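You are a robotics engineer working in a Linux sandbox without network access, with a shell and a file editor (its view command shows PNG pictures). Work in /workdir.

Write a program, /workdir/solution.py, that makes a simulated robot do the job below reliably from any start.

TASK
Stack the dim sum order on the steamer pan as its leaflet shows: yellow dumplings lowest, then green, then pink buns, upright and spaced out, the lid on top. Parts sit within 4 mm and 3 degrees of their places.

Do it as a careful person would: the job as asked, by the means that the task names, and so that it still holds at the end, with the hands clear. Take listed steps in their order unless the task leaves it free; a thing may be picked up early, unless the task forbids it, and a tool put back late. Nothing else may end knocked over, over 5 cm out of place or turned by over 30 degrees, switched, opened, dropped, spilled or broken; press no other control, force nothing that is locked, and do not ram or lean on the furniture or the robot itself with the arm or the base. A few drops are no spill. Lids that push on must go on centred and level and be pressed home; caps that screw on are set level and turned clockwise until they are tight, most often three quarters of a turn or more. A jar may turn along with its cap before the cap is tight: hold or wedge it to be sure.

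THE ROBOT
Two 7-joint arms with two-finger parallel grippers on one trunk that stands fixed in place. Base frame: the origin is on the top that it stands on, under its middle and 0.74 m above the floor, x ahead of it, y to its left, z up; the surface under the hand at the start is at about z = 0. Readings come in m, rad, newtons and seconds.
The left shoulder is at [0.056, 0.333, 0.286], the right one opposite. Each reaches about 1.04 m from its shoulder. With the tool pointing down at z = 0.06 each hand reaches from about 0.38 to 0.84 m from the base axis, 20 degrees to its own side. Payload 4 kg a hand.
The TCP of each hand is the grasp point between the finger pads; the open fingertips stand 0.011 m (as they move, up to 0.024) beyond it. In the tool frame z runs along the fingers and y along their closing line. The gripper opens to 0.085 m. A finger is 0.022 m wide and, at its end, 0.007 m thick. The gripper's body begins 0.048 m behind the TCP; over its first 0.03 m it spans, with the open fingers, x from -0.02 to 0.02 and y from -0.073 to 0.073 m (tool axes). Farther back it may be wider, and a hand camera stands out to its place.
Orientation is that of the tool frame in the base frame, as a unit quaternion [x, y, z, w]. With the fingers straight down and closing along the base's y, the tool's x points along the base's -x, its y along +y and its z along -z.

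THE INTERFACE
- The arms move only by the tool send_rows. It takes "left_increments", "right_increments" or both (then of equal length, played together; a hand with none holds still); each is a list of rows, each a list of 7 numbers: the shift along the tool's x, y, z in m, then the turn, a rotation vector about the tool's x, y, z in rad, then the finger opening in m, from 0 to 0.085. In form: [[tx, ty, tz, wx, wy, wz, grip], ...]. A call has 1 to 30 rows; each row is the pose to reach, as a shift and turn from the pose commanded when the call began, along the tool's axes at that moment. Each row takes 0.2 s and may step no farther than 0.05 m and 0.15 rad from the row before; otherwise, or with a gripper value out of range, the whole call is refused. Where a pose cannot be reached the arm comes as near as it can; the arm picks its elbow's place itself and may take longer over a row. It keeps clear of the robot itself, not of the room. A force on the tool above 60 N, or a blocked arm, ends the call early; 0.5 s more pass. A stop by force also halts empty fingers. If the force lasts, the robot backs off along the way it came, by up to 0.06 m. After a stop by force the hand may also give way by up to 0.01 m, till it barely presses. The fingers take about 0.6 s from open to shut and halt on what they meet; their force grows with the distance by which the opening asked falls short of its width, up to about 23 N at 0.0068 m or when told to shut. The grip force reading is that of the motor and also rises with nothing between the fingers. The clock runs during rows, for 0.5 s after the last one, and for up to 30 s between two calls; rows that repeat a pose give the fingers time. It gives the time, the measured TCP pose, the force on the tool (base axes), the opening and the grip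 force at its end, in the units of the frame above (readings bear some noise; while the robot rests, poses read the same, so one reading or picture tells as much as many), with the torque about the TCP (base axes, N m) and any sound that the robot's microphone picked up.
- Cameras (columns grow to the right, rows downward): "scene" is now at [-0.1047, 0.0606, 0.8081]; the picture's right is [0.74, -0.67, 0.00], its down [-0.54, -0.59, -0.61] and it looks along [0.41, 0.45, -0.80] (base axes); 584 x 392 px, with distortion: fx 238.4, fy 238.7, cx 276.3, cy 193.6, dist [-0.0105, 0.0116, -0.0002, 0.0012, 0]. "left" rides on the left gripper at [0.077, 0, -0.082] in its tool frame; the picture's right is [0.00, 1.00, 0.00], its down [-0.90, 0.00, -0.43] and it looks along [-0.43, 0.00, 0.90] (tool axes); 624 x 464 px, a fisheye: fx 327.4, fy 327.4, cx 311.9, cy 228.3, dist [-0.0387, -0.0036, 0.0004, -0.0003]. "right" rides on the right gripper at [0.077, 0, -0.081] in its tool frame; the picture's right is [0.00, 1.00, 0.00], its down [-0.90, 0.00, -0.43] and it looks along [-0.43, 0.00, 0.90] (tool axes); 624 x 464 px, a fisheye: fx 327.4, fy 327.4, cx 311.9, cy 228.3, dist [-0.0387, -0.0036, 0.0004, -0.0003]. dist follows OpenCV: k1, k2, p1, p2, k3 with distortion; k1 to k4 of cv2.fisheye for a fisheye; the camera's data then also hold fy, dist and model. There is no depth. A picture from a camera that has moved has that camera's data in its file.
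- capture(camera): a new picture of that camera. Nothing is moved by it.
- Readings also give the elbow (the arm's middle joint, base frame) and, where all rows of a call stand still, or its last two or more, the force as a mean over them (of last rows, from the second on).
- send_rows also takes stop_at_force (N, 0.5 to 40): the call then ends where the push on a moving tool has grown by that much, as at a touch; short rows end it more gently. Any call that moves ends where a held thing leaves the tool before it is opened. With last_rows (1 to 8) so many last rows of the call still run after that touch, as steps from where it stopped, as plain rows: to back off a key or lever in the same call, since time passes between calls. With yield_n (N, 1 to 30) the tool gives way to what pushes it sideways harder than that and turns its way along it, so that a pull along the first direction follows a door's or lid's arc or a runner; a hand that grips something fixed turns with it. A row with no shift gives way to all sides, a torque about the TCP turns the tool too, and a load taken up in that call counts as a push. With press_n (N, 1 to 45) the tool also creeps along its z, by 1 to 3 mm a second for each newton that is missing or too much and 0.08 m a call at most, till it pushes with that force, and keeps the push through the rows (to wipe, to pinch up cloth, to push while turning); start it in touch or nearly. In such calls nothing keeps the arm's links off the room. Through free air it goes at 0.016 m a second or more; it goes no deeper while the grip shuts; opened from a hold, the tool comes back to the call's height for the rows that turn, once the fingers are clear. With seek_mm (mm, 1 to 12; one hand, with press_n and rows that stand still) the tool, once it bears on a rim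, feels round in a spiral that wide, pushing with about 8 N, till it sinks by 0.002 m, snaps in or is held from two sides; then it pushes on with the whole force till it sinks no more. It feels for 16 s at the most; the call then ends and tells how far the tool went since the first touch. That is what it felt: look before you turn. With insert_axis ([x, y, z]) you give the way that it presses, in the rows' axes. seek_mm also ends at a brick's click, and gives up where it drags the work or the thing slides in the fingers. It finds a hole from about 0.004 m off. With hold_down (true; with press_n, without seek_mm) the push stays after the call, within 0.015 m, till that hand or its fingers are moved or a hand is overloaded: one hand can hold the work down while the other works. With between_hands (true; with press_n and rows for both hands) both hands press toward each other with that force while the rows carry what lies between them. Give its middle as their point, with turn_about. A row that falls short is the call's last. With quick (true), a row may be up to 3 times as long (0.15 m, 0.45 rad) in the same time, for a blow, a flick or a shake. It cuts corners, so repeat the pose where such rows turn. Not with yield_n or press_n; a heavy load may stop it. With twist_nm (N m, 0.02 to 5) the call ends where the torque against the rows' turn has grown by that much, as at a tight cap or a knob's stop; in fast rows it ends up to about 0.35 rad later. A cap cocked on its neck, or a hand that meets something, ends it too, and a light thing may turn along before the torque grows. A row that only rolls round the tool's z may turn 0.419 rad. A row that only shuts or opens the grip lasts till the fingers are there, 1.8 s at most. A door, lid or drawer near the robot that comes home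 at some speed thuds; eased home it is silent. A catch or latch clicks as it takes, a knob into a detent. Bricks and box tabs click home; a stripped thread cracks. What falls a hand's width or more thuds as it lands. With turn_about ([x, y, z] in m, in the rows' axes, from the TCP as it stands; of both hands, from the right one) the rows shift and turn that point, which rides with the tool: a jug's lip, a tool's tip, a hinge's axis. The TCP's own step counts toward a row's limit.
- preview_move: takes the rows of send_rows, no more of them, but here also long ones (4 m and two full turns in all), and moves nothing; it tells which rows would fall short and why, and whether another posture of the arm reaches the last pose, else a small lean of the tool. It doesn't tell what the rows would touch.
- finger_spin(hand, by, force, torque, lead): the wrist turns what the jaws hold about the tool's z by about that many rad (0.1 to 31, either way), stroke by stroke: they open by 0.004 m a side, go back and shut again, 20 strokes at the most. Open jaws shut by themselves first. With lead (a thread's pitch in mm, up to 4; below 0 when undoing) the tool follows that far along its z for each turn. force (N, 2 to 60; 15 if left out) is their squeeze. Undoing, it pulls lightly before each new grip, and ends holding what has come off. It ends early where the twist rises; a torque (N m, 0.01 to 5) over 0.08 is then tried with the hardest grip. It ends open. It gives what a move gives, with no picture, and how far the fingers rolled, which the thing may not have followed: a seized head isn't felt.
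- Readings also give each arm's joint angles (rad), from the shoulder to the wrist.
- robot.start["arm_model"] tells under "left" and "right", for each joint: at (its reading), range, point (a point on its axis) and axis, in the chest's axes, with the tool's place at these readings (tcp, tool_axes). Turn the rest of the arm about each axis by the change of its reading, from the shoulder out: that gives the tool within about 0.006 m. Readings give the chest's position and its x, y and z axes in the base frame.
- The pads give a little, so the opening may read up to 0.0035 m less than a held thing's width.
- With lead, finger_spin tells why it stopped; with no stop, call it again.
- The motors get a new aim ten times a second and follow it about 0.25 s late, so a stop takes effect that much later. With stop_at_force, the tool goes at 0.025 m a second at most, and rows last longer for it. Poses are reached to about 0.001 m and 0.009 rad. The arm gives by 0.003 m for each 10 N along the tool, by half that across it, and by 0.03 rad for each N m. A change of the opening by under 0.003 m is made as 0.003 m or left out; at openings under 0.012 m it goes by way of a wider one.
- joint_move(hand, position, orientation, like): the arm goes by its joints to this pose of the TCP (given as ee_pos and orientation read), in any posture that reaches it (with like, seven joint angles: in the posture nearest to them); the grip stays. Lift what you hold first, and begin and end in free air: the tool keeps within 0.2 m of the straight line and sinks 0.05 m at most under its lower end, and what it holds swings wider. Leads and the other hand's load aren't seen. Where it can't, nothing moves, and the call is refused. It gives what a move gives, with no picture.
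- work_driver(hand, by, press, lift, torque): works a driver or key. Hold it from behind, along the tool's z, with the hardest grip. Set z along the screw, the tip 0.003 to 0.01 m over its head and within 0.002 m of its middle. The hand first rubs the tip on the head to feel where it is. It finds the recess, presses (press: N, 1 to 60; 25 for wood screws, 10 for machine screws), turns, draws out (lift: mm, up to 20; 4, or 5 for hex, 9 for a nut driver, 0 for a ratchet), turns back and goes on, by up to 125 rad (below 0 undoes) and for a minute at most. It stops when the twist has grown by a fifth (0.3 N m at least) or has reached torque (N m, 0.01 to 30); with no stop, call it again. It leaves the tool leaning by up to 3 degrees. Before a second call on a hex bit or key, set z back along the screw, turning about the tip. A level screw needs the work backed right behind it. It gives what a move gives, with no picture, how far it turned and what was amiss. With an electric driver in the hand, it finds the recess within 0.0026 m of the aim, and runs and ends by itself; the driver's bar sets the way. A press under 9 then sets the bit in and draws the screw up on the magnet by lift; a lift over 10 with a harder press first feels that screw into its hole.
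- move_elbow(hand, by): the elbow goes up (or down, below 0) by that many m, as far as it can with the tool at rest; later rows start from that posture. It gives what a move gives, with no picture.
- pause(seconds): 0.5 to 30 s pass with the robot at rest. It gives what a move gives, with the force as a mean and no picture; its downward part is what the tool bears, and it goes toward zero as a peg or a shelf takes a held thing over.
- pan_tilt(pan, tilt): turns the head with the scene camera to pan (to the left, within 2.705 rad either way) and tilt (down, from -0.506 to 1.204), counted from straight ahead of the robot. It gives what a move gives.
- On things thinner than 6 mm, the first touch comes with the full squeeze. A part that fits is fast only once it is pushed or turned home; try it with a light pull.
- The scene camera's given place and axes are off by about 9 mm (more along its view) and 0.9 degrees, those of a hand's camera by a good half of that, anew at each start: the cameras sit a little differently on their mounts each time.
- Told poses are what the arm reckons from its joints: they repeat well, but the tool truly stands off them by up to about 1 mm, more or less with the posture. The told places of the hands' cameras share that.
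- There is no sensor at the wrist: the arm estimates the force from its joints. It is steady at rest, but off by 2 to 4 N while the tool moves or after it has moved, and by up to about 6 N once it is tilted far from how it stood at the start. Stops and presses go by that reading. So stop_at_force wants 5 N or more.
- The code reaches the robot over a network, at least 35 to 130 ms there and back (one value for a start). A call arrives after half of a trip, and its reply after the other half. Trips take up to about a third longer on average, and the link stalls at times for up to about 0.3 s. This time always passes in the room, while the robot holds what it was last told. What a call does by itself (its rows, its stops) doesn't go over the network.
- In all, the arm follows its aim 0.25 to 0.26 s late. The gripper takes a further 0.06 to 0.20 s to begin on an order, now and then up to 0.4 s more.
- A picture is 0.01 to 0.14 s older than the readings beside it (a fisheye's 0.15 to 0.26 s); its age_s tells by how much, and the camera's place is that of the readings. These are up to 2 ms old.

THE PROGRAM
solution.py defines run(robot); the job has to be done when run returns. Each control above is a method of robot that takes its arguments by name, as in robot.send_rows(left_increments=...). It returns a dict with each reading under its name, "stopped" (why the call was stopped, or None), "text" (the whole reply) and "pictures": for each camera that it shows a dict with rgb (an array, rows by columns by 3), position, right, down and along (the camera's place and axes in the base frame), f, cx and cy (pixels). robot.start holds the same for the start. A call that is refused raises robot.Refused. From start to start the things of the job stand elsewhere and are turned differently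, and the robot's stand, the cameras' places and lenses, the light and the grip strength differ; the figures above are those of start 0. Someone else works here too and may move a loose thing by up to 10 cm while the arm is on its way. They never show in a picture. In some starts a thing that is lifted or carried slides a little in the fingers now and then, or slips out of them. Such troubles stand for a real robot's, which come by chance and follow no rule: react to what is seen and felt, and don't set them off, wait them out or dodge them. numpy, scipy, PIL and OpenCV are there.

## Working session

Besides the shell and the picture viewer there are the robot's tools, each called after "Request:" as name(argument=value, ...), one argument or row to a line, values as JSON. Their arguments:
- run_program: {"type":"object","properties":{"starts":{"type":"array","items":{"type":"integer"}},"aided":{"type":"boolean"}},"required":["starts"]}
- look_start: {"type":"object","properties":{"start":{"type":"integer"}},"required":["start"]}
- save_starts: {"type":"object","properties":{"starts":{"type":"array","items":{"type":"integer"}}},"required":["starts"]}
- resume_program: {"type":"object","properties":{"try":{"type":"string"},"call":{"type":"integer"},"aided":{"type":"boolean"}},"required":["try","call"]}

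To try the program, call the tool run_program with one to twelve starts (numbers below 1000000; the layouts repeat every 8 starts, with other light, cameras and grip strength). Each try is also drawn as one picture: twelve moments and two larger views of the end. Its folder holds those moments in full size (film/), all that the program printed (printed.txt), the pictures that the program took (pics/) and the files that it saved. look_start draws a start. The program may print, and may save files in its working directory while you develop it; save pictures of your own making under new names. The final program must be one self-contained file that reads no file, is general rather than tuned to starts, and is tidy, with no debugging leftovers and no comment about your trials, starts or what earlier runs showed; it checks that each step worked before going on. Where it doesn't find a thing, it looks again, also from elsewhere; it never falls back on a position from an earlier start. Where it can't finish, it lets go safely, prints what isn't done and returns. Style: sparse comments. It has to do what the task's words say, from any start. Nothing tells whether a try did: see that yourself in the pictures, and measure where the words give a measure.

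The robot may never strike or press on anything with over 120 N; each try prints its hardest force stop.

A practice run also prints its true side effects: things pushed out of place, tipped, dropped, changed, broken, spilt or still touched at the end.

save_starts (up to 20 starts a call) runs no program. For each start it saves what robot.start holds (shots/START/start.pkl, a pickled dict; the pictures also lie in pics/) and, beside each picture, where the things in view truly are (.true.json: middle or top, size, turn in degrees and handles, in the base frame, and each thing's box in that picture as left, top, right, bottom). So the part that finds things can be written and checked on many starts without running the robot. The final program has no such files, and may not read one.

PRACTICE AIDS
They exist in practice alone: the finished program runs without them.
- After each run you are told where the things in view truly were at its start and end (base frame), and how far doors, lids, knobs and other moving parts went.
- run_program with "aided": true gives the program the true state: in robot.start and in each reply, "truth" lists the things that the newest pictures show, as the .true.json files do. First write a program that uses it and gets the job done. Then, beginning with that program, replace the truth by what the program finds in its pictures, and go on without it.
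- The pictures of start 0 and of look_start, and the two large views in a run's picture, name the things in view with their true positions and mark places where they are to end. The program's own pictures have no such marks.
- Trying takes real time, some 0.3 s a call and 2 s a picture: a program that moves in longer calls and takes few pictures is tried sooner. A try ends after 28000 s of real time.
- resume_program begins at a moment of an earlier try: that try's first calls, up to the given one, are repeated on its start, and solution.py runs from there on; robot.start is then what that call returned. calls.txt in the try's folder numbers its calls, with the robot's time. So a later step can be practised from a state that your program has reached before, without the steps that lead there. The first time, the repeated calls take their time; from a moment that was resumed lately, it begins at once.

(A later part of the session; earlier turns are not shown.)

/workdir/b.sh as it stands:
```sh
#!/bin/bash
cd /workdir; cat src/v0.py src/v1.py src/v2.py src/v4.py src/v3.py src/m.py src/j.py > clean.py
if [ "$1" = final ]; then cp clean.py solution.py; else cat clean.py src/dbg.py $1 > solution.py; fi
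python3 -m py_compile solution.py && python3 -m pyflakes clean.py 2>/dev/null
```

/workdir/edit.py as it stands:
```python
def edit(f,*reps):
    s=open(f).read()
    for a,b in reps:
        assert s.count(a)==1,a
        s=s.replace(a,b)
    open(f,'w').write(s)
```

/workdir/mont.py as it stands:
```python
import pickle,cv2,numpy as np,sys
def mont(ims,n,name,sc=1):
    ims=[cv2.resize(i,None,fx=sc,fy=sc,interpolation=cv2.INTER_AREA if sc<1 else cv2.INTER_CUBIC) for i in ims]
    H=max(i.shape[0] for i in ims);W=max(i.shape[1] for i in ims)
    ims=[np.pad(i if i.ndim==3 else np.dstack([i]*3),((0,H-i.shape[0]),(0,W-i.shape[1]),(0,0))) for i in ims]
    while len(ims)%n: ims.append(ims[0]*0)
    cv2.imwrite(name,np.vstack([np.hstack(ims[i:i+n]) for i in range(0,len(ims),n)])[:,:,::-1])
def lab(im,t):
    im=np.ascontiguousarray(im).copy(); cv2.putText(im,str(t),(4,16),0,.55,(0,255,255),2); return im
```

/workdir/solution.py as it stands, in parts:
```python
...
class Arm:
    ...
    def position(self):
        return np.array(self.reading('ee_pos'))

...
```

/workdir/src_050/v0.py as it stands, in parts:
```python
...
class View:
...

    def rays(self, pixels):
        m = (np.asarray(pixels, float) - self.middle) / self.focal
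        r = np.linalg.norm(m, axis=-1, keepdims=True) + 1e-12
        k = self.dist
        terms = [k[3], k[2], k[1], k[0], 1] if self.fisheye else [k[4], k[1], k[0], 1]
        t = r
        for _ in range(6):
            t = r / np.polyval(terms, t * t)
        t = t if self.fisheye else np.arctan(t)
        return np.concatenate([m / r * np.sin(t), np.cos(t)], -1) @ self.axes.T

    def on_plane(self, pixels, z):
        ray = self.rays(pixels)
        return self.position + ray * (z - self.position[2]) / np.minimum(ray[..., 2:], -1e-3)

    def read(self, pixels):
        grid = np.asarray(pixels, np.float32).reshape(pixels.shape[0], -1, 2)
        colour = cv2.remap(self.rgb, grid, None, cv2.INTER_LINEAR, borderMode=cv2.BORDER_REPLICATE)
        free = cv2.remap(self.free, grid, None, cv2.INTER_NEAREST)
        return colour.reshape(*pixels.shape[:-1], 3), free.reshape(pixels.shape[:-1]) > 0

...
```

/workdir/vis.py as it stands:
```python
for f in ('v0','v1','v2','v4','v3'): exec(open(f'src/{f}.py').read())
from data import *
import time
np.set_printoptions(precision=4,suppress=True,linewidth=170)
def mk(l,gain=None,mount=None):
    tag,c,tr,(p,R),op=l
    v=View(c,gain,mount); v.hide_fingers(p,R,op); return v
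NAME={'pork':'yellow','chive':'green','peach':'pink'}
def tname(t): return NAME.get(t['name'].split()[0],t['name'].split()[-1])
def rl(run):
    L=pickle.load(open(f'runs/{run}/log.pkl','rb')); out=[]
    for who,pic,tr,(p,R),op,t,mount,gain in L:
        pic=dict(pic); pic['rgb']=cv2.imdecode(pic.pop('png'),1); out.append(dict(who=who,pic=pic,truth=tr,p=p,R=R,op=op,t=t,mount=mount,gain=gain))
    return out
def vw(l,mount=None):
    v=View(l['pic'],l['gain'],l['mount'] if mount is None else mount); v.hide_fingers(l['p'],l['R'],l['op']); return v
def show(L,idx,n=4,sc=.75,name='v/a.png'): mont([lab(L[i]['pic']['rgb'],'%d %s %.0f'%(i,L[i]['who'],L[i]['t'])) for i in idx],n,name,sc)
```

Request:
run_program(
  starts=[98,99,100,101,102,103,104,105,106,107,109,111],
)

```text
start 98: the program ran to its end; ended at 595 s after 445 calls; force stops 0; side effects: none; picture: runs/050_start98/film.png
truly, at the start (base frame, m): dim sum basket middle [0.581, 0.152, 0.04], turned 78.0 degrees; pork dumpling middle [0.725, 0.649, 0.03], turned 78.0 degrees; pork dumpling middle [0.68, 0.734, 0.03], turned 128.0 degrees; pork dumpling middle [0.619, 0.747, 0.03], turned 178.0 degrees; pork dumpling middle [0.482, 0.701, 0.03], turned -132.0 degrees; dim sum basket middle [0.409, 0.179, 0.04], turned 78.0 degrees; chive dumpling middle [0.74, 0.721, 0.032], turned 78.0 degrees; chive dumpling middle [0.604, 0.675, 0.032], turned 128.0 degrees; chive dumpling middle [0.498, 0.773, 0.032], turned 178.0 degrees; dim sum basket middle [0.445, 0.35, 0.04], turned 78.0 degrees; peach bun middle [0.664, 0.662, 0.034], turned 78.0 degrees; peach bun middle [0.543, 0.688, 0.034], turned 128.0 degrees; peach bun middle [0.558, 0.76, 0.034], turned 178.0 degrees; dim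 sum lid middle [0.485, 0.551, 0.042], turned 78.0 degrees; folded staff t-shirt middle [0.388, -0.334, 0.029], turned 79.0 degrees; folded staff t-shirt middle [0.395, -0.329, 0.01], turned 77.0 degrees
truly, at the end (base frame, m): dim sum basket middle [0.613, 0.426, 0.122], turned 78.0 degrees; dim sum basket middle [0.613, 0.426, 0.171], turned 78.0 degrees; dim sum basket middle [0.612, 0.426, 0.073], turned 77.0 degrees; dim sum lid middle [0.612, 0.427, 0.222], turned 78.0 degrees; steamer pan middle [0.612, 0.427, 0.032], turned 78.0 degrees; dim sum board middle [0.553, 0.439, 0.006], turned 78.0 degrees; dim sum tray middle [0.611, 0.711, 0.018], turned 78.0 degrees; dim sum leaflet middle [0.255, 0.579, 0.133], turned 84.0 degrees
The order is stacked.

start 99: the program ran to its end; ended at 610 s after 448 calls; force stops 0; side effects: none; picture: runs/050_start99/film.png
truly, at the start (base frame, m): dim sum basket middle [0.574, 0.185, 0.04], turned 80.0 degrees; pork dumpling middle [0.702, 0.686, 0.03], turned 80.0 degrees; pork dumpling middle [0.655, 0.77, 0.03], turned 130.0 degrees; pork dumpling middle [0.594, 0.781, 0.03], turned 180.0 degrees; pork dumpling middle [0.458, 0.731, 0.03], turned -130.0 degrees; dim sum basket middle [0.401, 0.207, 0.04], turned 80.0 degrees; chive dumpling middle [0.716, 0.759, 0.032], turned 80.0 degrees; chive dumpling middle [0.58, 0.709, 0.032], turned 130.0 degrees; chive dumpling middle [0.472, 0.803, 0.032], turned 180.0 degrees; dim sum basket middle [0.432, 0.379, 0.04], turned 80.0 degrees; peach bun middle [0.641, 0.697, 0.034], turned 80.0 degrees; peach bun middle [0.519, 0.72, 0.034], turned 130.0 degrees; peach bun middle [0.533, 0.792, 0.034], turned 180.0 degrees; dim sum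 lid middle [0.466, 0.581, 0.042], turned 80.0 degrees; dim sum leaflet middle [0.248, 0.59, 0.133], turned 79.0 degrees; staff t-shirt middle [0.278, -0.023, 0.044], its own corners (two of the hem, then the upper outer ends) [[0.372, -0.031, 0.004], [0.264, -0.04, 0.002], [0.38, 0.09, 0.012], [0.336, -0.094, 0.001]], the middle of its top edge [0.175, 0.029, 0.005], 12% lying open
truly, at the end (base frame, m): dim sum basket middle [0.597, 0.461, 0.122], turned 80.0 degrees; dim sum basket middle [0.596, 0.461, 0.171], turned 80.0 degrees; dim sum basket middle [0.596, 0.46, 0.073], turned 80.0 degrees; dim sum lid middle [0.596, 0.46, 0.222], turned 80.0 degrees; steamer pan middle [0.596, 0.461, 0.032], turned 80.0 degrees; dim sum board middle [0.537, 0.471, 0.006], turned 80.0 degrees; dim sum tray middle [0.587, 0.745, 0.018], turned 80.0 degrees; dim sum leaflet middle [0.248, 0.59, 0.133], turned 79.0 degrees
The order is stacked.

start 100: the program ran to its end; ended at 561 s after 445 calls; force stops 0; side effects: none; picture: runs/050_start100/film.png
truly, at the start (base frame, m): dim sum basket middle [0.572, 0.184, 0.04], turned 78.0 degrees; pork dumpling middle [0.716, 0.681, 0.03], turned 78.0 degrees; pork dumpling middle [0.671, 0.766, 0.03], turned 128.0 degrees; pork dumpling middle [0.611, 0.779, 0.03], turned 178.0 degrees; pork dumpling middle [0.474, 0.733, 0.03], turned -132.0 degrees; dim sum basket middle [0.4, 0.211, 0.04], turned 78.0 degrees; chive dumpling middle [0.732, 0.753, 0.032], turned 78.0 degrees; chive dumpling middle [0.595, 0.707, 0.032], turned 128.0 degrees; chive dumpling middle [0.489, 0.805, 0.032], turned 178.0 degrees; dim sum basket middle [0.436, 0.382, 0.04], turned 78.0 degrees; peach bun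 middle [0.656, 0.694, 0.034], turned 78.0 degrees; peach bun middle [0.534, 0.72, 0.034], turned 128.0 degrees; peach bun middle [0.55, 0.792, 0.034], turned 178.0 degrees; dim sum lid middle [0.476, 0.583, 0.042], turned 78.0 degrees; dim sum leaflet middle [0.259, 0.617, 0.133], turned 72.0 degrees; staff t-shirt middle [0.27, -0.015, 0.044], its own corners (two of the hem, then the upper outer ends) [[0.364, -0.026, 0.004], [0.255, -0.031, 0.002], [0.375, 0.095, 0.012], [0.325, -0.088, 0.001]], the middle of its top edge [0.168, 0.04, 0.005], 12% lying open
truly, at the end (base frame, m): dim sum basket middle [0.602, 0.46, 0.122], turned 76.0 degrees; dim sum basket middle [0.603, 0.459, 0.171], turned 78.0 degrees; dim sum basket middle [0.602, 0.458, 0.073], turned 78.0 degrees; dim sum lid middle [0.603, 0.459, 0.222], turned 79.0 degrees; steamer pan middle [0.603, 0.458, 0.032], turned 78.0 degrees; dim sum board middle [0.544, 0.471, 0.006], turned 78.0 degrees; dim sum tray middle [0.603, 0.743, 0.018], turned 78.0 degrees; dim sum leaflet middle [0.259, 0.617, 0.133], turned 72.0 degrees
The order is stacked.

start 101: the program ran to its end; ended at 865 s after 631 calls; force stops 0; side effects: none; picture: runs/050_start101/film.png
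truly, at the start (base frame, m): dim sum basket middle [0.602, 0.106, 0.04], turned 78.0 degrees; pork dumpling middle [0.738, 0.605, 0.03], turned 79.0 degrees; pork dumpling middle [0.692, 0.689, 0.03], turned 129.0 degrees; pork dumpling middle [0.631, 0.702, 0.03], turned 179.0 degrees; pork dumpling middle [0.495, 0.653, 0.03], turned -131.0 degrees; dim sum basket middle [0.428, 0.13, 0.04], turned 79.0 degrees; chive dumpling middle [0.753, 0.677, 0.032], turned 79.0 degrees; chive dumpling middle [0.617, 0.629, 0.032], turned 129.0 degrees; chive dumpling middle [0.51, 0.726, 0.032], turned 179.0 degrees; dim sum basket middle [0.461, 0.302, 0.04], turned 79.0 degrees; peach bun middle [0.677, 0.617, 0.034], turned 79.0 degrees; peach bun middle [0.556, 0.641, 0.034], turned 129.0 degrees; peach bun middle [0.57, 0.714, 0.034], turned 179.0 degrees; dim sum lid middle [0.5, 0.504, 0.042], turned 79.0 degrees; staff t-shirt middle [0.301, -0.097, 0.044], its own corners (two of the hem, then the upper outer ends) [[0.395, -0.107, 0.004], [0.287, -0.113, 0.002], [0.405, 0.014, 0.012], [0.358, -0.169, 0.001]], the middle of its top edge [0.199, -0.043, 0.005], 12% lying open; dim sum tray middle [0.624, 0.665, 0.018], turned 79.0 degrees
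truly, at the end (base frame, m): dim sum basket middle [0.628, 0.381, 0.122], turned 79.0 degrees; dim sum basket middle [0.628, 0.381, 0.171], turned 78.0 degrees; dim sum basket middle [0.627, 0.381, 0.073], turned 79.0 degrees; dim sum lid middle [0.629, 0.381, 0.222], turned 79.0 degrees; steamer pan middle [0.628, 0.381, 0.032], turned 79.0 degrees; dim sum board middle [0.569, 0.393, 0.006], turned 79.0 degrees; dim sum tray middle [0.624, 0.665, 0.018], turned 79.0 degrees; folded staff t-shirt middle [0.414, -0.383, 0.029], turned 80.0 degrees
The leaflet lies on the parts; it is laid aside.
A green dumpling has tipped over; it is stood up.
A green dumpling has tipped over; it is stood up.
The order is stacked.

start 102: the program ran to its end; ended at 568 s after 455 calls; force stops 0; side effects: none; picture: runs/050_start102/film.png
truly, at the start (base frame, m): dim sum basket middle [0.6, 0.128, 0.04], turned 81.0 degrees; pork dumpling middle [0.717, 0.632, 0.03], turned 81.0 degrees; pork dumpling middle [0.668, 0.715, 0.03], turned 131.0 degrees; pork dumpling middle [0.606, 0.725, 0.03], turned -179.0 degrees; pork dumpling middle [0.472, 0.671, 0.03], turned -129.0 degrees; dim sum basket middle [0.426, 0.146, 0.04], turned 81.0 degrees; chive dumpling middle [0.729, 0.705, 0.032], turned 81.0 degrees; chive dumpling middle [0.595, 0.652, 0.032], turned 131.0 degrees; chive dumpling middle [0.484, 0.744, 0.032], turned -179.0 degrees; dim sum basket middle [0.454, 0.319, 0.04], turned 81.0 degrees; peach bun middle [0.656, 0.642, 0.034], turned 81.0 degrees; peach bun middle [0.533, 0.661, 0.034], turned 131.0 degrees; peach bun middle [0.545, 0.734, 0.034], turned -179.0 degrees; dim sum lid middle [0.483, 0.522, 0.042], turned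 81.0 degrees; folded staff t-shirt middle [0.433, -0.367, 0.029], turned 82.0 degrees; folded staff t-shirt middle [0.439, -0.362, 0.01], turned 80.0 degrees
truly, at the end (base frame, m): dim sum basket middle [0.617, 0.405, 0.122], turned 81.0 degrees; dim sum basket middle [0.617, 0.404, 0.171], turned 81.0 degrees; dim sum basket middle [0.616, 0.403, 0.073], turned 81.0 degrees; dim sum lid middle [0.616, 0.405, 0.222], turned 81.0 degrees; steamer pan middle [0.616, 0.404, 0.032], turned 81.0 degrees; dim sum board middle [0.557, 0.414, 0.006], turned 81.0 degrees; dim sum tray middle [0.601, 0.688, 0.018], turned 81.0 degrees; folded staff t-shirt middle [0.433, -0.367, 0.029], turned 82.0 degrees
The order is stacked.

start 103: the program ran to its end; ended at 602 s after 471 calls; force stops 0; side effects: none; picture: runs/050_start103/film.png
truly, at the start (base frame, m): dim sum basket middle [0.269, -0.226, 0.04], turned 35.0 degrees; pork dumpling middle [0.713, 0.04, 0.03], turned 35.0 degrees; pork dumpling middle [0.738, 0.133, 0.03], turned 85.0 degrees; pork dumpling middle [0.703, 0.184, 0.03], turned 135.0 degrees; pork dumpling middle [0.571, 0.243, 0.03], turned -175.0 degrees; dim sum basket middle [0.161, -0.089, 0.04], turned 35.0 degrees; chive dumpling middle [0.774, 0.082, 0.032], turned 35.0 degrees; chive dumpling middle [0.642, 0.141, 0.032], turned 85.0 degrees; chive dumpling middle [0.632, 0.285, 0.032], turned 135.0 degrees; dim sum basket middle [0.304, 0.011, 0.04], turned 35.0 degrees; peach bun middle [0.677, 0.09, 0.034], turned 35.0 degrees; peach bun middle [0.606, 0.192, 0.034], turned 85.0 degrees; peach bun middle [0.667, 0.234, 0.034], turned 135.0 degrees; dim sum lid middle [0.471, 0.131, 0.042], turned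 35.0 degrees; dim sum leaflet middle [0.338, 0.308, 0.133], turned 37.0 degrees; steamer pan middle [0.479, -0.046, 0.032], turned 35.0 degrees
truly, at the end (base frame, m): dim sum basket middle [0.478, -0.046, 0.122], turned 35.0 degrees; dim sum basket middle [0.478, -0.045, 0.171], turned 35.0 degrees; dim sum basket middle [0.479, -0.045, 0.073], turned 35.0 degrees; dim sum lid middle [0.478, -0.046, 0.222], turned 35.0 degrees; steamer pan middle [0.479, -0.046, 0.032], turned 35.0 degrees; dim sum board middle [0.444, 0.003, 0.006], turned 35.0 degrees; dim sum tray middle [0.672, 0.162, 0.018], turned 35.0 degrees; dim sum leaflet middle [0.338, 0.308, 0.133], turned 37.0 degrees
The order is stacked.

start 104: the program ran to its end; ended at 644 s after 498 calls; force stops 0; side effects: none; picture: runs/050_start104/film.png
truly, at the start (base frame, m): dim sum basket middle [0.548, 0.223, 0.04], turned 82.0 degrees; pork dumpling middle [0.657, 0.729, 0.03], turned 82.0 degrees; pork dumpling middle [0.606, 0.811, 0.03], turned 132.0 degrees; pork dumpling middle [0.545, 0.82, 0.03], turned -178.0 degrees; pork dumpling middle [0.411, 0.764, 0.03], turned -128.0 degrees; dim sum basket middle [0.375, 0.238, 0.04], turned 82.0 degrees; chive dumpling middle [0.667, 0.802, 0.032], turned 82.0 degrees; chive dumpling middle [0.534, 0.746, 0.032], turned 132.0 degrees; chive dumpling middle [0.422, 0.837, 0.032], turned -178.0 degrees; dim sum basket middle [0.399, 0.411, 0.04], turned 82.0 degrees; peach bun middle [0.596, 0.738, 0.034], turned 82.0 degrees; peach bun middle [0.473, 0.755, 0.034], turned 132.0 degrees; peach bun middle [0.483, 0.828, 0.034], turned -178.0 degrees; dim sum lid middle [0.425, 0.614, 0.042], turned 82.0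 degrees; dim sum leaflet middle [0.221, 0.59, 0.133], turned 82.0 degrees; staff t-shirt middle [0.261, 0.004, 0.044], its own corners (two of the hem, then the upper outer ends) [[0.356, -0.001, 0.004], [0.248, -0.014, 0.002], [0.359, 0.12, 0.012], [0.321, -0.065, 0.001]], the middle of its top edge [0.156, 0.051, 0.005], 12% lying open
truly, at the end (base frame, m): dim sum basket middle [0.56, 0.5, 0.122], turned 82.0 degrees; dim sum basket middle [0.56, 0.499, 0.171], turned 82.0 degrees; dim sum basket middle [0.561, 0.5, 0.073], turned 82.0 degrees; dim sum lid middle [0.56, 0.499, 0.222], turned 82.0 degrees; steamer pan middle [0.56, 0.499, 0.032], turned 82.0 degrees; dim sum board middle [0.501, 0.508, 0.006], turned 82.0 degrees; dim sum leaflet middle [0.221, 0.59, 0.133], turned 82.0 degrees; dim sum tray middle [0.539, 0.783, 0.018], turned 82.0 degrees
The order is stacked.

start 105: the program ran to its end; ended at 581 s after 456 calls; force stops 0; side effects: none; picture: runs/050_start105/film.png
truly, at the start (base frame, m): dim sum basket middle [0.23, -0.228, 0.04], turned 33.0 degrees; pork dumpling middle [0.681, 0.025, 0.03], turned 33.0 degrees; pork dumpling middle [0.708, 0.118, 0.03], turned 83.0 degrees; pork dumpling middle [0.674, 0.169, 0.03], turned 133.0 degrees; pork dumpling middle [0.544, 0.232, 0.03], turned -177.0 degrees; dim sum basket middle [0.125, -0.088, 0.04], turned 33.0 degrees; chive dumpling middle [0.742, 0.066, 0.032], turned 33.0 degrees; chive dumpling middle [0.612, 0.129, 0.032], turned 83.0 degrees; chive dumpling middle [0.606, 0.273, 0.032], turned 133.0 degrees; dim sum basket middle [0.271, 0.008, 0.04], turned 33.0 degrees; peach bun middle [0.646, 0.077, 0.034], turned 33.0 degrees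; peach bun middle [0.578, 0.18, 0.034], turned 83.0 degrees; peach bun middle [0.64, 0.221, 0.034], turned 133.0 degrees; dim sum lid middle [0.441, 0.123, 0.042], turned 33.0 degrees; dim sum leaflet middle [0.338, 0.31, 0.133], turned 37.0 degrees; steamer pan middle [0.444, -0.054, 0.032], turned 33.0 degrees
truly, at the end (base frame, m): dim sum basket middle [0.444, -0.055, 0.122], turned 33.0 degrees; dim sum basket middle [0.445, -0.055, 0.171], turned 34.0 degrees; dim sum basket middle [0.444, -0.055, 0.073], turned 33.0 degrees; dim sum lid middle [0.445, -0.054, 0.222], turned 34.0 degrees; steamer pan middle [0.444, -0.054, 0.032], turned 33.0 degrees; dim sum board middle [0.411, -0.004, 0.006], turned 33.0 degrees; dim sum tray middle [0.643, 0.149, 0.018], turned 33.0 degrees; dim sum leaflet middle [0.338, 0.31, 0.133], turned 37.0 degrees
The order is stacked.

start 106: the simulator could not run this start; take another

start 107: the program ran to its end; ended at 574 s after 441 calls; force stops 0; side effects: none; picture: runs/050_start107/film.png
truly, at the start (base frame, m): dim sum basket middle [0.574, 0.185, 0.04], turned 80.0 degrees; pork dumpling middle [0.702, 0.686, 0.03], turned 80.0 degrees; pork dumpling middle [0.655, 0.77, 0.03], turned 130.0 degrees; pork dumpling middle [0.594, 0.781, 0.03], turned 180.0 degrees; pork dumpling middle [0.458, 0.731, 0.03], turned -130.0 degrees; dim sum basket middle [0.401, 0.207, 0.04], turned 80.0 degrees; chive dumpling middle [0.716, 0.759, 0.032], turned 80.0 degrees; chive dumpling middle [0.58, 0.709, 0.032], turned 130.0 degrees; chive dumpling middle [0.472, 0.803, 0.032], turned 180.0 degrees; dim sum basket middle [0.432, 0.379, 0.04], turned 80.0 degrees; peach bun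 middle [0.641, 0.697, 0.034], turned 80.0 degrees; peach bun middle [0.519, 0.72, 0.034], turned 130.0 degrees; peach bun middle [0.533, 0.792, 0.034], turned 180.0 degrees; dim sum lid middle [0.466, 0.581, 0.042], turned 80.0 degrees; dim sum leaflet middle [0.248, 0.59, 0.133], turned 79.0 degrees; staff t-shirt middle [0.278, -0.023, 0.044], its own corners (two of the hem, then the upper outer ends) [[0.372, -0.031, 0.004], [0.264, -0.04, 0.002], [0.38, 0.09, 0.012], [0.336, -0.094, 0.001]], the middle of its top edge [0.175, 0.029, 0.005], 12% lying open
truly, at the end (base frame, m): dim sum basket middle [0.597, 0.461, 0.122], turned 80.0 degrees; dim sum basket middle [0.596, 0.46, 0.171], turned 80.0 degrees; dim sum basket middle [0.596, 0.46, 0.073], turned 80.0 degrees; dim sum lid middle [0.596, 0.461, 0.222], turned 79.0 degrees; steamer pan middle [0.596, 0.461, 0.032], turned 80.0 degrees; dim sum board middle [0.537, 0.471, 0.006], turned 80.0 degrees; dim sum tray middle [0.587, 0.745, 0.018], turned 80.0 degrees; dim sum leaflet middle [0.248, 0.59, 0.133], turned 79.0 degrees
The order is stacked.

start 109: the program ran to its end; ended at 697 s after 518 calls; force stops 0; side effects: none; picture: runs/050_start109/film.png
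truly, at the start (base frame, m): dim sum basket middle [0.602, 0.106, 0.04], turned 78.0 degrees; pork dumpling middle [0.738, 0.605, 0.03], turned 79.0 degrees; pork dumpling middle [0.692, 0.689, 0.03], turned 129.0 degrees; pork dumpling middle [0.631, 0.702, 0.03], turned 179.0 degrees; pork dumpling middle [0.495, 0.653, 0.03], turned -131.0 degrees; dim sum basket middle [0.428, 0.13, 0.04], turned 79.0 degrees; chive dumpling middle [0.753, 0.677, 0.032], turned 79.0 degrees; chive dumpling middle [0.617, 0.629, 0.032], turned 129.0 degrees; chive dumpling middle [0.51, 0.726, 0.032], turned 179.0 degrees; dim sum basket middle [0.461, 0.302, 0.04], turned 79.0 degrees; peach bun middle [0.677, 0.617, 0.034], turned 79.0 degrees; peach bun middle [0.556, 0.641, 0.034], turned 129.0 degrees; peach bun middle [0.57, 0.714, 0.034], turned 179.0 degrees; dim sum lid middle [0.5, 0.504, 0.042], turned 79.0 degrees; staff t-shirt middle [0.301, -0.097, 0.044], its own corners (two of the hem, then the upper outer ends) [[0.395, -0.107, 0.004], [0.287, -0.113, 0.002], [0.405, 0.014, 0.012], [0.358, -0.169, 0.001]], the middle of its top edge [0.199, -0.043, 0.005], 12% lying open; dim sum leaflet middle [0.564, 0.353, 0.089], turned 130.0 degrees
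truly, at the end (base frame, m): dim sum basket middle [0.629, 0.381, 0.122], turned 78.0 degrees; dim sum basket middle [0.63, 0.381, 0.171], turned 79.0 degrees; dim sum basket middle [0.628, 0.381, 0.073], turned 78.0 degrees; dim sum lid middle [0.629, 0.381, 0.222], turned 78.0 degrees; steamer pan middle [0.628, 0.381, 0.032], turned 79.0 degrees; dim sum board middle [0.569, 0.393, 0.006], turned 79.0 degrees; dim sum tray middle [0.624, 0.665, 0.018], turned 79.0 degrees; folded staff t-shirt middle [0.414, -0.383, 0.029], turned 80.0 degrees
The leaflet lies on the parts; it is laid aside.
The order is stacked.

start 111: the program ran to its end; ended at 559 s after 436 calls; force stops 0; side effects: none; picture: runs/050_start111/film.png
truly, at the start (base frame, m): dim sum basket middle [0.269, -0.226, 0.04], turned 35.0 degrees; pork dumpling middle [0.713, 0.04, 0.03], turned 35.0 degrees; pork dumpling middle [0.738, 0.133, 0.03], turned 85.0 degrees; pork dumpling middle [0.703, 0.184, 0.03], turned 135.0 degrees; pork dumpling middle [0.571, 0.243, 0.03], turned -175.0 degrees; dim sum basket middle [0.161, -0.089, 0.04], turned 35.0 degrees; chive dumpling middle [0.774, 0.082, 0.032], turned 35.0 degrees; chive dumpling middle [0.642, 0.141, 0.032], turned 85.0 degrees; chive dumpling middle [0.632, 0.285, 0.032], turned 135.0 degrees; dim sum basket middle [0.304, 0.011, 0.04], turned 35.0 degrees; peach bun middle [0.677, 0.09, 0.034], turned 35.0 degrees; peach bun middle [0.606, 0.192, 0.034], turned 85.0 degrees; peach bun middle [0.667, 0.234, 0.034], turned 135.0 degrees; dim sum lid middle [0.471, 0.131, 0.042], turned 35.0 degrees; dim sum leaflet middle [0.338, 0.308, 0.133], turned 37.0 degrees; dim sum tray middle [0.672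, 0.162, 0.018], turned 35.0 degrees
truly, at the end (base frame, m): dim sum basket middle [0.478, -0.045, 0.122], turned 35.0 degrees; dim sum basket middle [0.477, -0.046, 0.171], turned 35.0 degrees; dim sum basket middle [0.48, -0.046, 0.073], turned 35.0 degrees; dim sum lid middle [0.479, -0.046, 0.222], turned 35.0 degrees; steamer pan middle [0.479, -0.046, 0.032], turned 35.0 degrees; dim sum board middle [0.444, 0.003, 0.006], turned 35.0 degrees; dim sum tray middle [0.672, 0.162, 0.018], turned 35.0 degrees; dim sum leaflet middle [0.338, 0.308, 0.133], turned 37.0 degrees
The order is stacked.
```

```bash
cd /workdir && cat chk.py; OMP_NUM_THREADS=1 python3 chk.py 050; cp v/a.png v/chk050.png
```

```text
exec(open('vis.py').read())
import sys,glob,json
from multiprocessing import Pool
# true pan x, y (mm) and yaw for each layout
T={0:(560,499.5,82),1:(444,-54,33),2:(612,427,78),3:(596,461,80),4:(603,458,78),5:(628,381,79),6:(616,404,81),7:(479,-46,35)}
B={88:((0,-1),(0,0),(0,0)),89:((1,0),(0,-1),(1,1)),90:((0,0),(0,-1),(0,0)),91:((1,-1),(2,-1),(1,0)),92:((0,1),(-1,0),(0,0)),93:((1,1),(1,-1),(0,1)),94:((0,0),(2,-1),(0,0)),95:((0,0),(0,0),(0,1)),96:((1,0),(0,-1),(0,-1)),97:((-1,0),(0,-1),(-1,-1))}
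def one(d):
    n=int(d.split('start')[1]); x,y,Y=T[n%8]; P=np.array([x,y,0])/1e3
    fs=sorted(glob.glob(d+'/pics/*_left.json'),key=lambda f:int(f.split('/')[-1].split('_')[0]))[1:]; C=[json.load(open(f)) for f in fs]
    def V(i,gain=None,mount=None):
        c=dict(C[i]); c['rgb']=cv2.imread(fs[i][:-4]+'png')[...,::-1]; v=View(c,gain,mount)
        R=np.column_stack([c[k] for k in('right','down','along')])@np.array([[0,1,0],[-.9,0,-.43],[-.43,0,.9]])/np.hypot(.9,.43)**np.array([1,0,1])
        v.hide_fingers(np.array(c['position'])-R@[.077,0,-.082],R,.085); return v
    k=[i for i,c in enumerate(C) if c['position'][2]<.3][0]; g=V(0).gain
    vs=[V(i,g) for i in range(max(k-3,0),k+4)]; r=[m for m in map(rough_mount,vs) if m is not None][0]
    for v in vs: v.set_mount(r)
    m=calibrate(vs); out=[]; ims=[]
    for (kind,A),z in zip(ORDER,(.101,.150,.199)):
        sl=P+SLOT_RADIUS*heading(np.radians(Y+np.array(A)))
        for i in range(len(C)-1,0,-1):
            c=C[i]
            if not(z+.17<c['position'][2]<z+.29): continue
            v=V(i,g,m)
            if np.linalg.norm(v.project(at(P,z))-[312,165])>70: continue
            rim=Fit(v,BASKET,at(P,z),WIDE)
            if rim.support<.7: continue
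            F=[t for t in find_food(v,at(P,z-.044),.07,[(kind,at(s,z-.044)) for s in sl],.45) if t.shape is kind and flat(t.centre,P)<.06]
            if len(F)==len(A):
                b=at(B.get(n,[(0,0)]*3)[len(out)],0)/1e3; out.append('%s %d: basket %.1f pan %.1f'%(kind.name,len(F),*[1e3*max(min(flat(t.centre-rim.centre+P+o,s) for t in F) for s in sl) for o in(0,b)]))
                t=np.arange(-80,80)*.001; X,Yy=np.meshgrid(t,-t); pts=at(P,z-.044+kind.middle)+np.stack([X,Yy,0*X],-1)@turn(np.radians(Y)*UP).T
                im=np.ascontiguousarray(v.sample(pts)[0].clip(0,255).astype(np.uint8))
                for a in np.radians(A): cv2.circle(im,(round(80+34.3*np.cos(a)),round(80-34.3*np.sin(a))),4,(0,0,255),1)
                ims.append(im); break
        else: out.append(kind.name+' NOT SEEN'); ims.append(np.zeros((160,160,3),np.uint8))
    im=np.vstack(ims); cv2.putText(im,str(n),(2,12),0,.45,(255,255,255),1)
    return n,out,im
ds=sorted([d for r in sys.argv[1:] for d in glob.glob(f'runs/{r}_*') if glob.glob(d+'/pics/1*')],key=lambda d:int(d.split('start')[1]))
with Pool(2) as p: R=p.map(one,ds)
for n,o,_ in R: print(n,*o,sep=' | ')
cv2.imwrite('v/a.png',np.hstack([r[2] for r in R])[...,::-1])
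98 | yellow 4: basket 0.7 pan 0.7 | green 3: basket 1.5 pan 1.5 | pink 3: basket 1.8 pan 1.8
99 | yellow 4: basket 1.5 pan 1.5 | green 3: basket 1.0 pan 1.0 | pink 3: basket 1.3 pan 1.3
100 | yellow 4: basket 1.4 pan 1.4 | green 3: basket 0.9 pan 0.9 | pink 3: basket 1.8 pan 1.8
101 | yellow 4: basket 1.5 pan 1.5 | green 3: basket 0.9 pan 0.9 | pink 3: basket 1.2 pan 1.2
102 | yellow 4: basket 1.2 pan 1.2 | green 3: basket 1.9 pan 1.9 | pink 3: basket 1.0 pan 1.0
103 | yellow 4: basket 1.2 pan 1.2 | green 3: basket 1.5 pan 1.5 | pink 3: basket 1.7 pan 1.7
104 | yellow 4: basket 0.9 pan 0.9 | green 3: basket 1.6 pan 1.6 | pink 3: basket 0.6 pan 0.6
105 | yellow 4: basket 1.4 pan 1.4 | green 3: basket 0.8 pan 0.8 | pink 3: basket 1.3 pan 1.3
107 | yellow 4: basket 1.0 pan 1.0 | green 3: basket 1.6 pan 1.6 | pink 3: basket 2.0 pan 2.0
109 | yellow 4: basket 1.6 pan 1.6 | green 3: basket 2.1 pan 2.1 | pink 3: basket 1.4 pan 1.4
111 | yellow 4: basket 1.8 pan 1.8 | green 3: basket 0.8 pan 0.8 | pink 3: basket 1.5 pan 1.5
```

```bash
cd /workdir && grep -n -i -E "thud|left the tool" runs/050_start101/calls.txt | cut -c1-200 | head -20; sed -n 300,304p runs/050_start101/calls.txt | cut -c1-220; ls runs/050_start101/pics | grep png | wc -l; ls runs/050_start101/pics | grep png | sed -n 60,64p; grep -c -i thud runs/050_*/calls.txt
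```

```text
300 437.9 s send_rows
301 437.9 s capture
302 439.3 s send_rows
303 440.8 s send_rows
304 441.9 s send_rows
172
227_left.png
230_left.png
232_left.png
236_left.png
238_left.png
runs/050_start100/calls.txt:0
runs/050_start101/calls.txt:0
runs/050_start102/calls.txt:0
runs/050_start103/calls.txt:0
runs/050_start104/calls.txt:0
runs/050_start105/calls.txt:0
runs/050_start107/calls.txt:0
runs/050_start109/calls.txt:0
runs/050_start111/calls.txt:0
runs/050_start98/calls.txt:0
runs/050_start99/calls.txt:0
```

View /workdir/v/chk050.png

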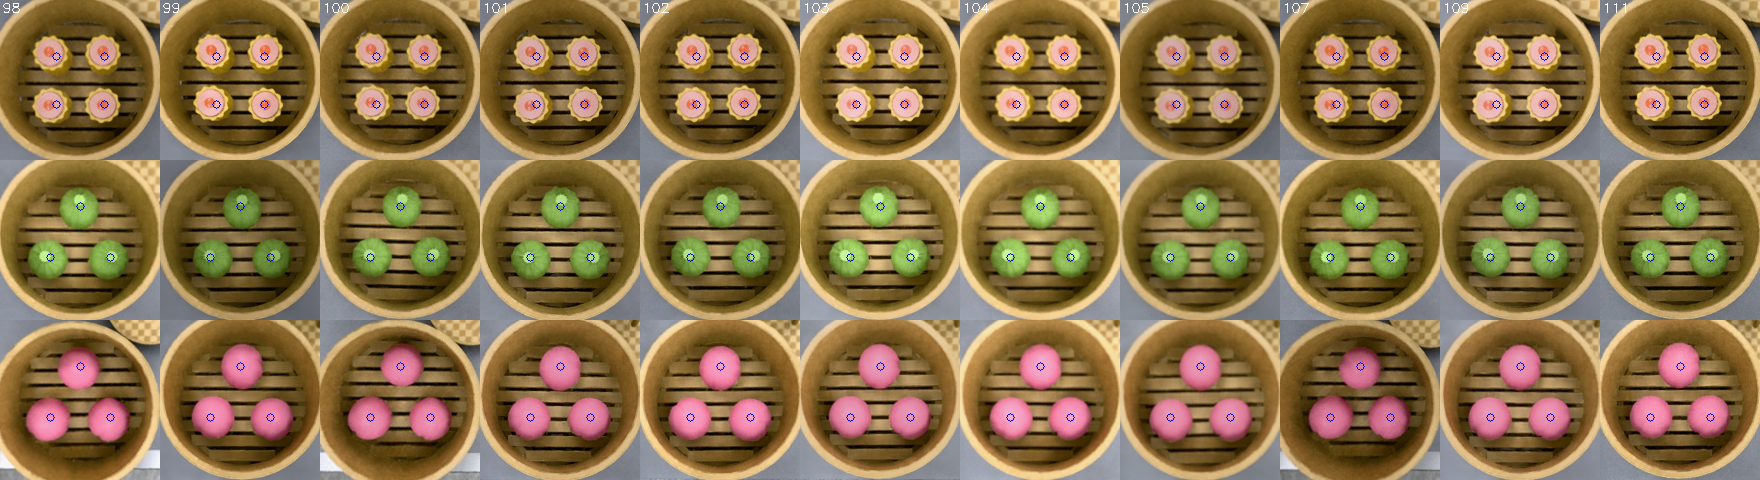

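```bash
cd /workdir && cat > t64.py <<'E'
import glob,cv2,sys
from mont import *
fs=sorted(glob.glob('runs/050_start101/pics/*_left.png'),key=lambda f:int(f.split('/')[-1].split('_')[0]))
fs=[f for f in fs if int(sys.argv[1])<=int(f.split('/')[-1].split('_')[0])<=int(sys.argv[2])]
mont([lab(cv2.resize(cv2.imread(f)[...,::-1],None,fx=.36,fy=.36,interpolation=cv2.INTER_AREA),f.split('/')[-1][:3]) for f in fs],8,'v/b.png',1); print(len(fs))
E
python3 t64.py 280 420
```

```text
35
```

View /workdir/v/b.png

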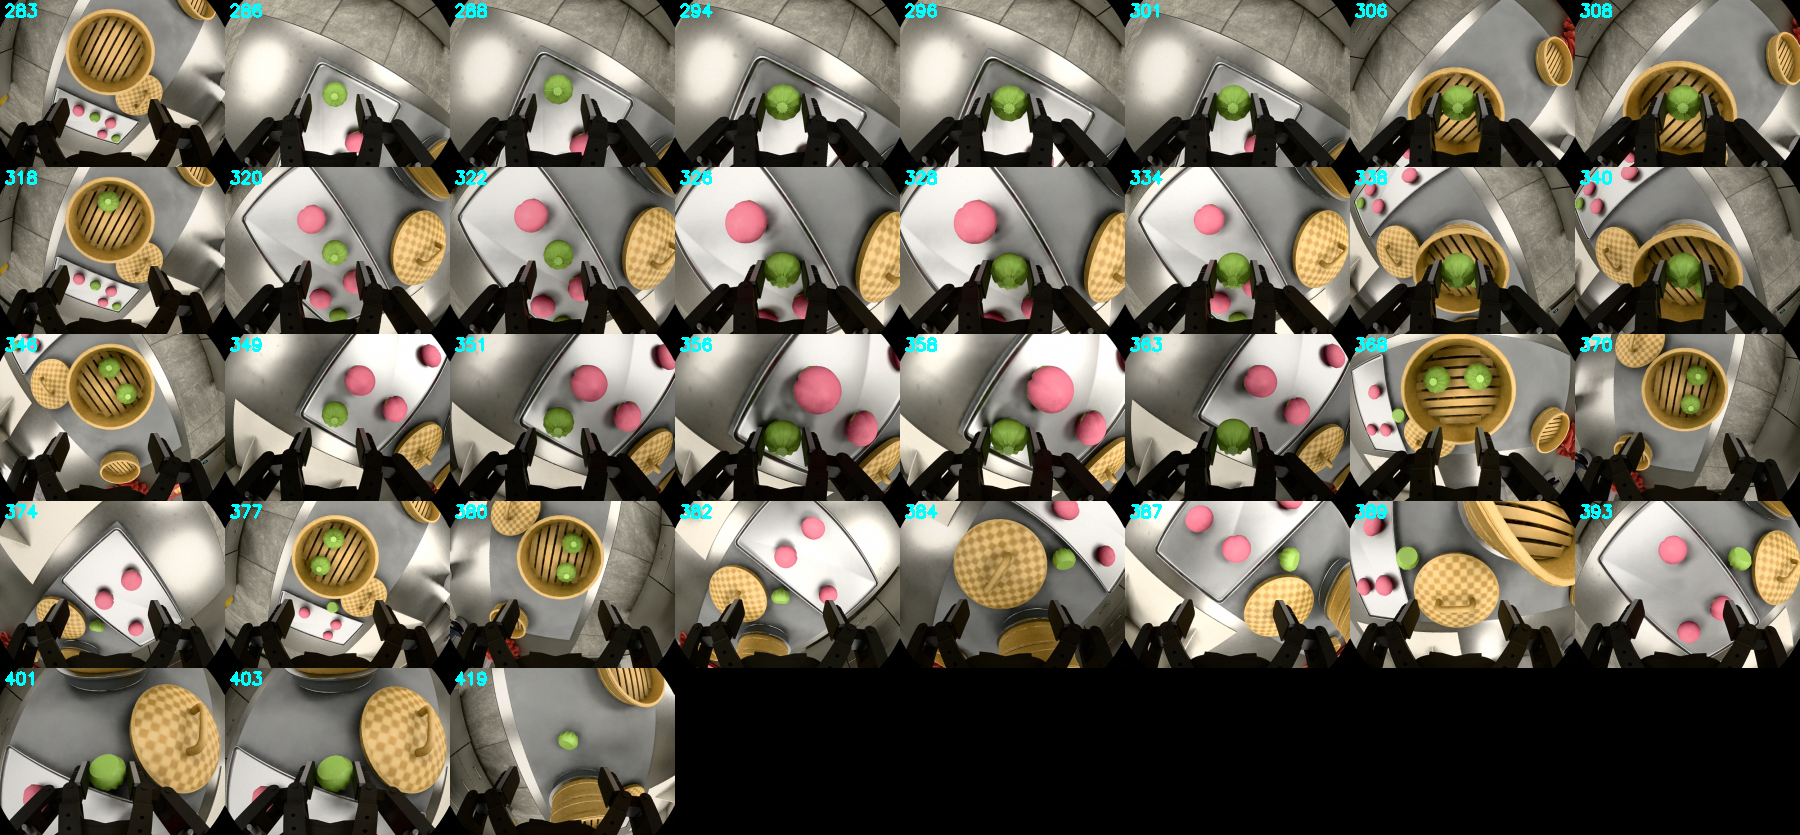

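```bash
cd /workdir && python3 - <<'E'
from edit import edit
edit('src/v0.py',("""    def on_plane(self, pixels, z):
        ray = self.rays(pixels)
        return self.position + ray * (z - self.position[2]) / np.minimum(ray[..., 2:], -1e-3)

""",""))
E
grep -n "\.rays(" src/*.py; cat src/v3.py; ./b.sh final; python3 - <<'E'
import ast,re
s=open('/workdir/solution.py').read(); t=ast.parse(s)
loads={x.attr for x in ast.walk(t) if isinstance(x,ast.Attribute) and isinstance(x.ctx,ast.Load)}
print('unused methods',[f.name for c in t.body if isinstance(c,ast.ClassDef) for f in c.body if isinstance(f,ast.FunctionDef) and f.name not in loads and f.name!='__init__'])
print('unused attrs',{x.attr for x in ast.walk(t) if isinstance(x,ast.Attribute) and isinstance(x.ctx,ast.Store)}-loads)
E
```

```text
# The leaflet's stand when it lies on its face: the corners of its panel, seen from the middle of its raised edge.
PANEL = np.array([[0.2, -0.21, -0.167], [0.2, 0.21, -0.167], [-0.097, 0.21, -0.167], [-0.097, -0.21, -0.167]])
STAND = Plates(PANEL, [[0, -0.21, 0], [0, 0.21, 0], *PANEL[2:]])
EDGE_HEIGHT = BOARD_TOP + BASKET.below + 0.004 - PANEL[0, 2]


def edge_map(views, around, half, step):
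    """Edges on the level of around as complex numbers, at twice the angle of their normals, and where it is seen."""
    total = weights = 0
    for view in views:
        points, colour, free = view.plan(around, half, step)
        image = np.log(colour + 40)
        gy, gx = np.gradient(cv2.GaussianBlur(image, (0, 0), 0.8) - cv2.GaussianBlur(image, (0, 0), 2.5), axis=(0, 1))
        edge = ((gx + 1j * gy) ** 2).mean(2)
        rays = points - view.position
        weight = free * (rays[..., 2] / np.linalg.norm(rays, axis=2)) ** 8
        total, weights = total + weight * edge / (np.abs(edge) + 0.025 ** 2), weights + weight
    return points, total / (weights + 0.01), weights > 0.05


def under(image, corners, step):
    """The image's mean under a line or polygon, for each place of that figure's origin."""
    size = int(np.abs(corners[:, :2]).max() / step) + 2
    kernel = np.zeros((2 * size + 1,) * 2, np.float32)
    cv2.fillPoly(kernel, [np.round(size + corners[:, :2] / step).astype(np.int32)], 1)
    return spread(image, kernel / kernel.sum())


def find_stand(views, around, step=0.004):
    """The middle of the raised edge, and the axes, of a stand that has fallen onto the parts."""
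    points, low, _ = edge_map(views, at(around, EDGE_HEIGHT + PANEL[0, 2]), 0.6, step)
    points, high, _ = edge_map(views, at(around, EDGE_HEIGHT), 0.6, step)
    found = []
    for yaw in np.radians(np.arange(0, 360, 2)):
        corners, score = PANEL @ turn(yaw * UP).T, 1
        lines = [(low, corners[[i - 1, i]]) for i in range(4)] + [(high, corners[:2] - corners[:2].mean(0))]
        for edges, line in lines:
            across = -np.real(edges * np.exp(-2j * bearing(line[1] - line[0])))
            score = score * np.maximum(under(cv2.GaussianBlur(across, (0, 0), 1), line, step), 0) ** 0.2
        found.append((score.max(), points[np.unravel_index(score.argmax(), score.shape)], yaw))
    score, edge, yaw = max(found, key=lambda each: each[0])
    return (edge, turn(yaw * UP)) if score > 0.33 else None


def fit_stand(views, edge, axes):
    """The pose of a stand that has come down from this one, level or with its heavy side on the top."""
    fits = [fit_pose(views, STAND, edge - 0.2 * lean * UP, axes @ turn([roll, -lean, 0]), (0.03, 0.02, 0.012, 0.005))
            for lean, roll in ((0, 0), (0.12, 0), (0.24, 0), (0.12, 0.15), (0.12, -0.15))]
    return max(fits, key=lambda fit: fit[0])[1:]


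def berths(views, foot, taken, step=0.004):
    """Ways (cost, raised edge, direction) to lay the stand on the bare top around the arm's foot."""
    points, edges, seen = edge_map(views, at(foot, 0), 0.8, step)
    bare = (cv2.GaussianBlur(np.abs(edges), (0, 0), 1) < 0.3) & seen
    for centre, radius in taken:
        bare &= np.linalg.norm(points - at(centre, 0), axis=2) > radius
    room = step * cv2.distanceTransform(bare.astype(np.uint8), cv2.DIST_L2, 5)
    areas = cv2.connectedComponents((room > 0.015).astype(np.uint8))[1]
    room *= np.isin(areas, areas[(np.linalg.norm(points - at(foot, 0), axis=2) < 0.15) & (areas > 0)])
    for yaw in np.radians(np.arange(0, 360, 5)):
        ease = under(1 - np.exp(-room / 0.015), PANEL @ turn(yaw * UP).T, step)
        for i, j, value in peaks(ease, 0.92, 0.05 / step):
            yield 200 * (1 - value), at(points[i, j], 0.004 - PANEL[0, 2]), yaw
unused methods ['rays']
unused attrs set()
```

```bash
cd /workdir && python3 - <<'E'
s=open('src/v0.py').read(); a=s.index("    def rays(self, pixels):"); b=s.index("    def read(self, pixels):")
open('src/v0.py','w').write(s[:a]+s[b:])
E
./b.sh final; diff solution_050.py solution.py; cp solution.py solution_051.py; cp -r src src_051; python3 -c "import solution; print('imports')"
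```

```text
87,101d86
<     def rays(self, pixels):
<         m = (np.asarray(pixels, float) - self.middle) / self.focal
<         r = np.linalg.norm(m, axis=-1, keepdims=True) + 1e-12
<         k = self.dist
<         terms = [k[3], k[2], k[1], k[0], 1] if self.fisheye else [k[4], k[1], k[0], 1]
<         t = r
<         for _ in range(6):
<             t = r / np.polyval(terms, t * t)
<         t = t if self.fisheye else np.arctan(t)
<         return np.concatenate([m / r * np.sin(t), np.cos(t)], -1) @ self.axes.T
< 
<     def on_plane(self, pixels, z):
<         ray = self.rays(pixels)
<         return self.position + ray * (z - self.position[2]) / np.minimum(ray[..., 2:], -1e-3)
< 
imports
```

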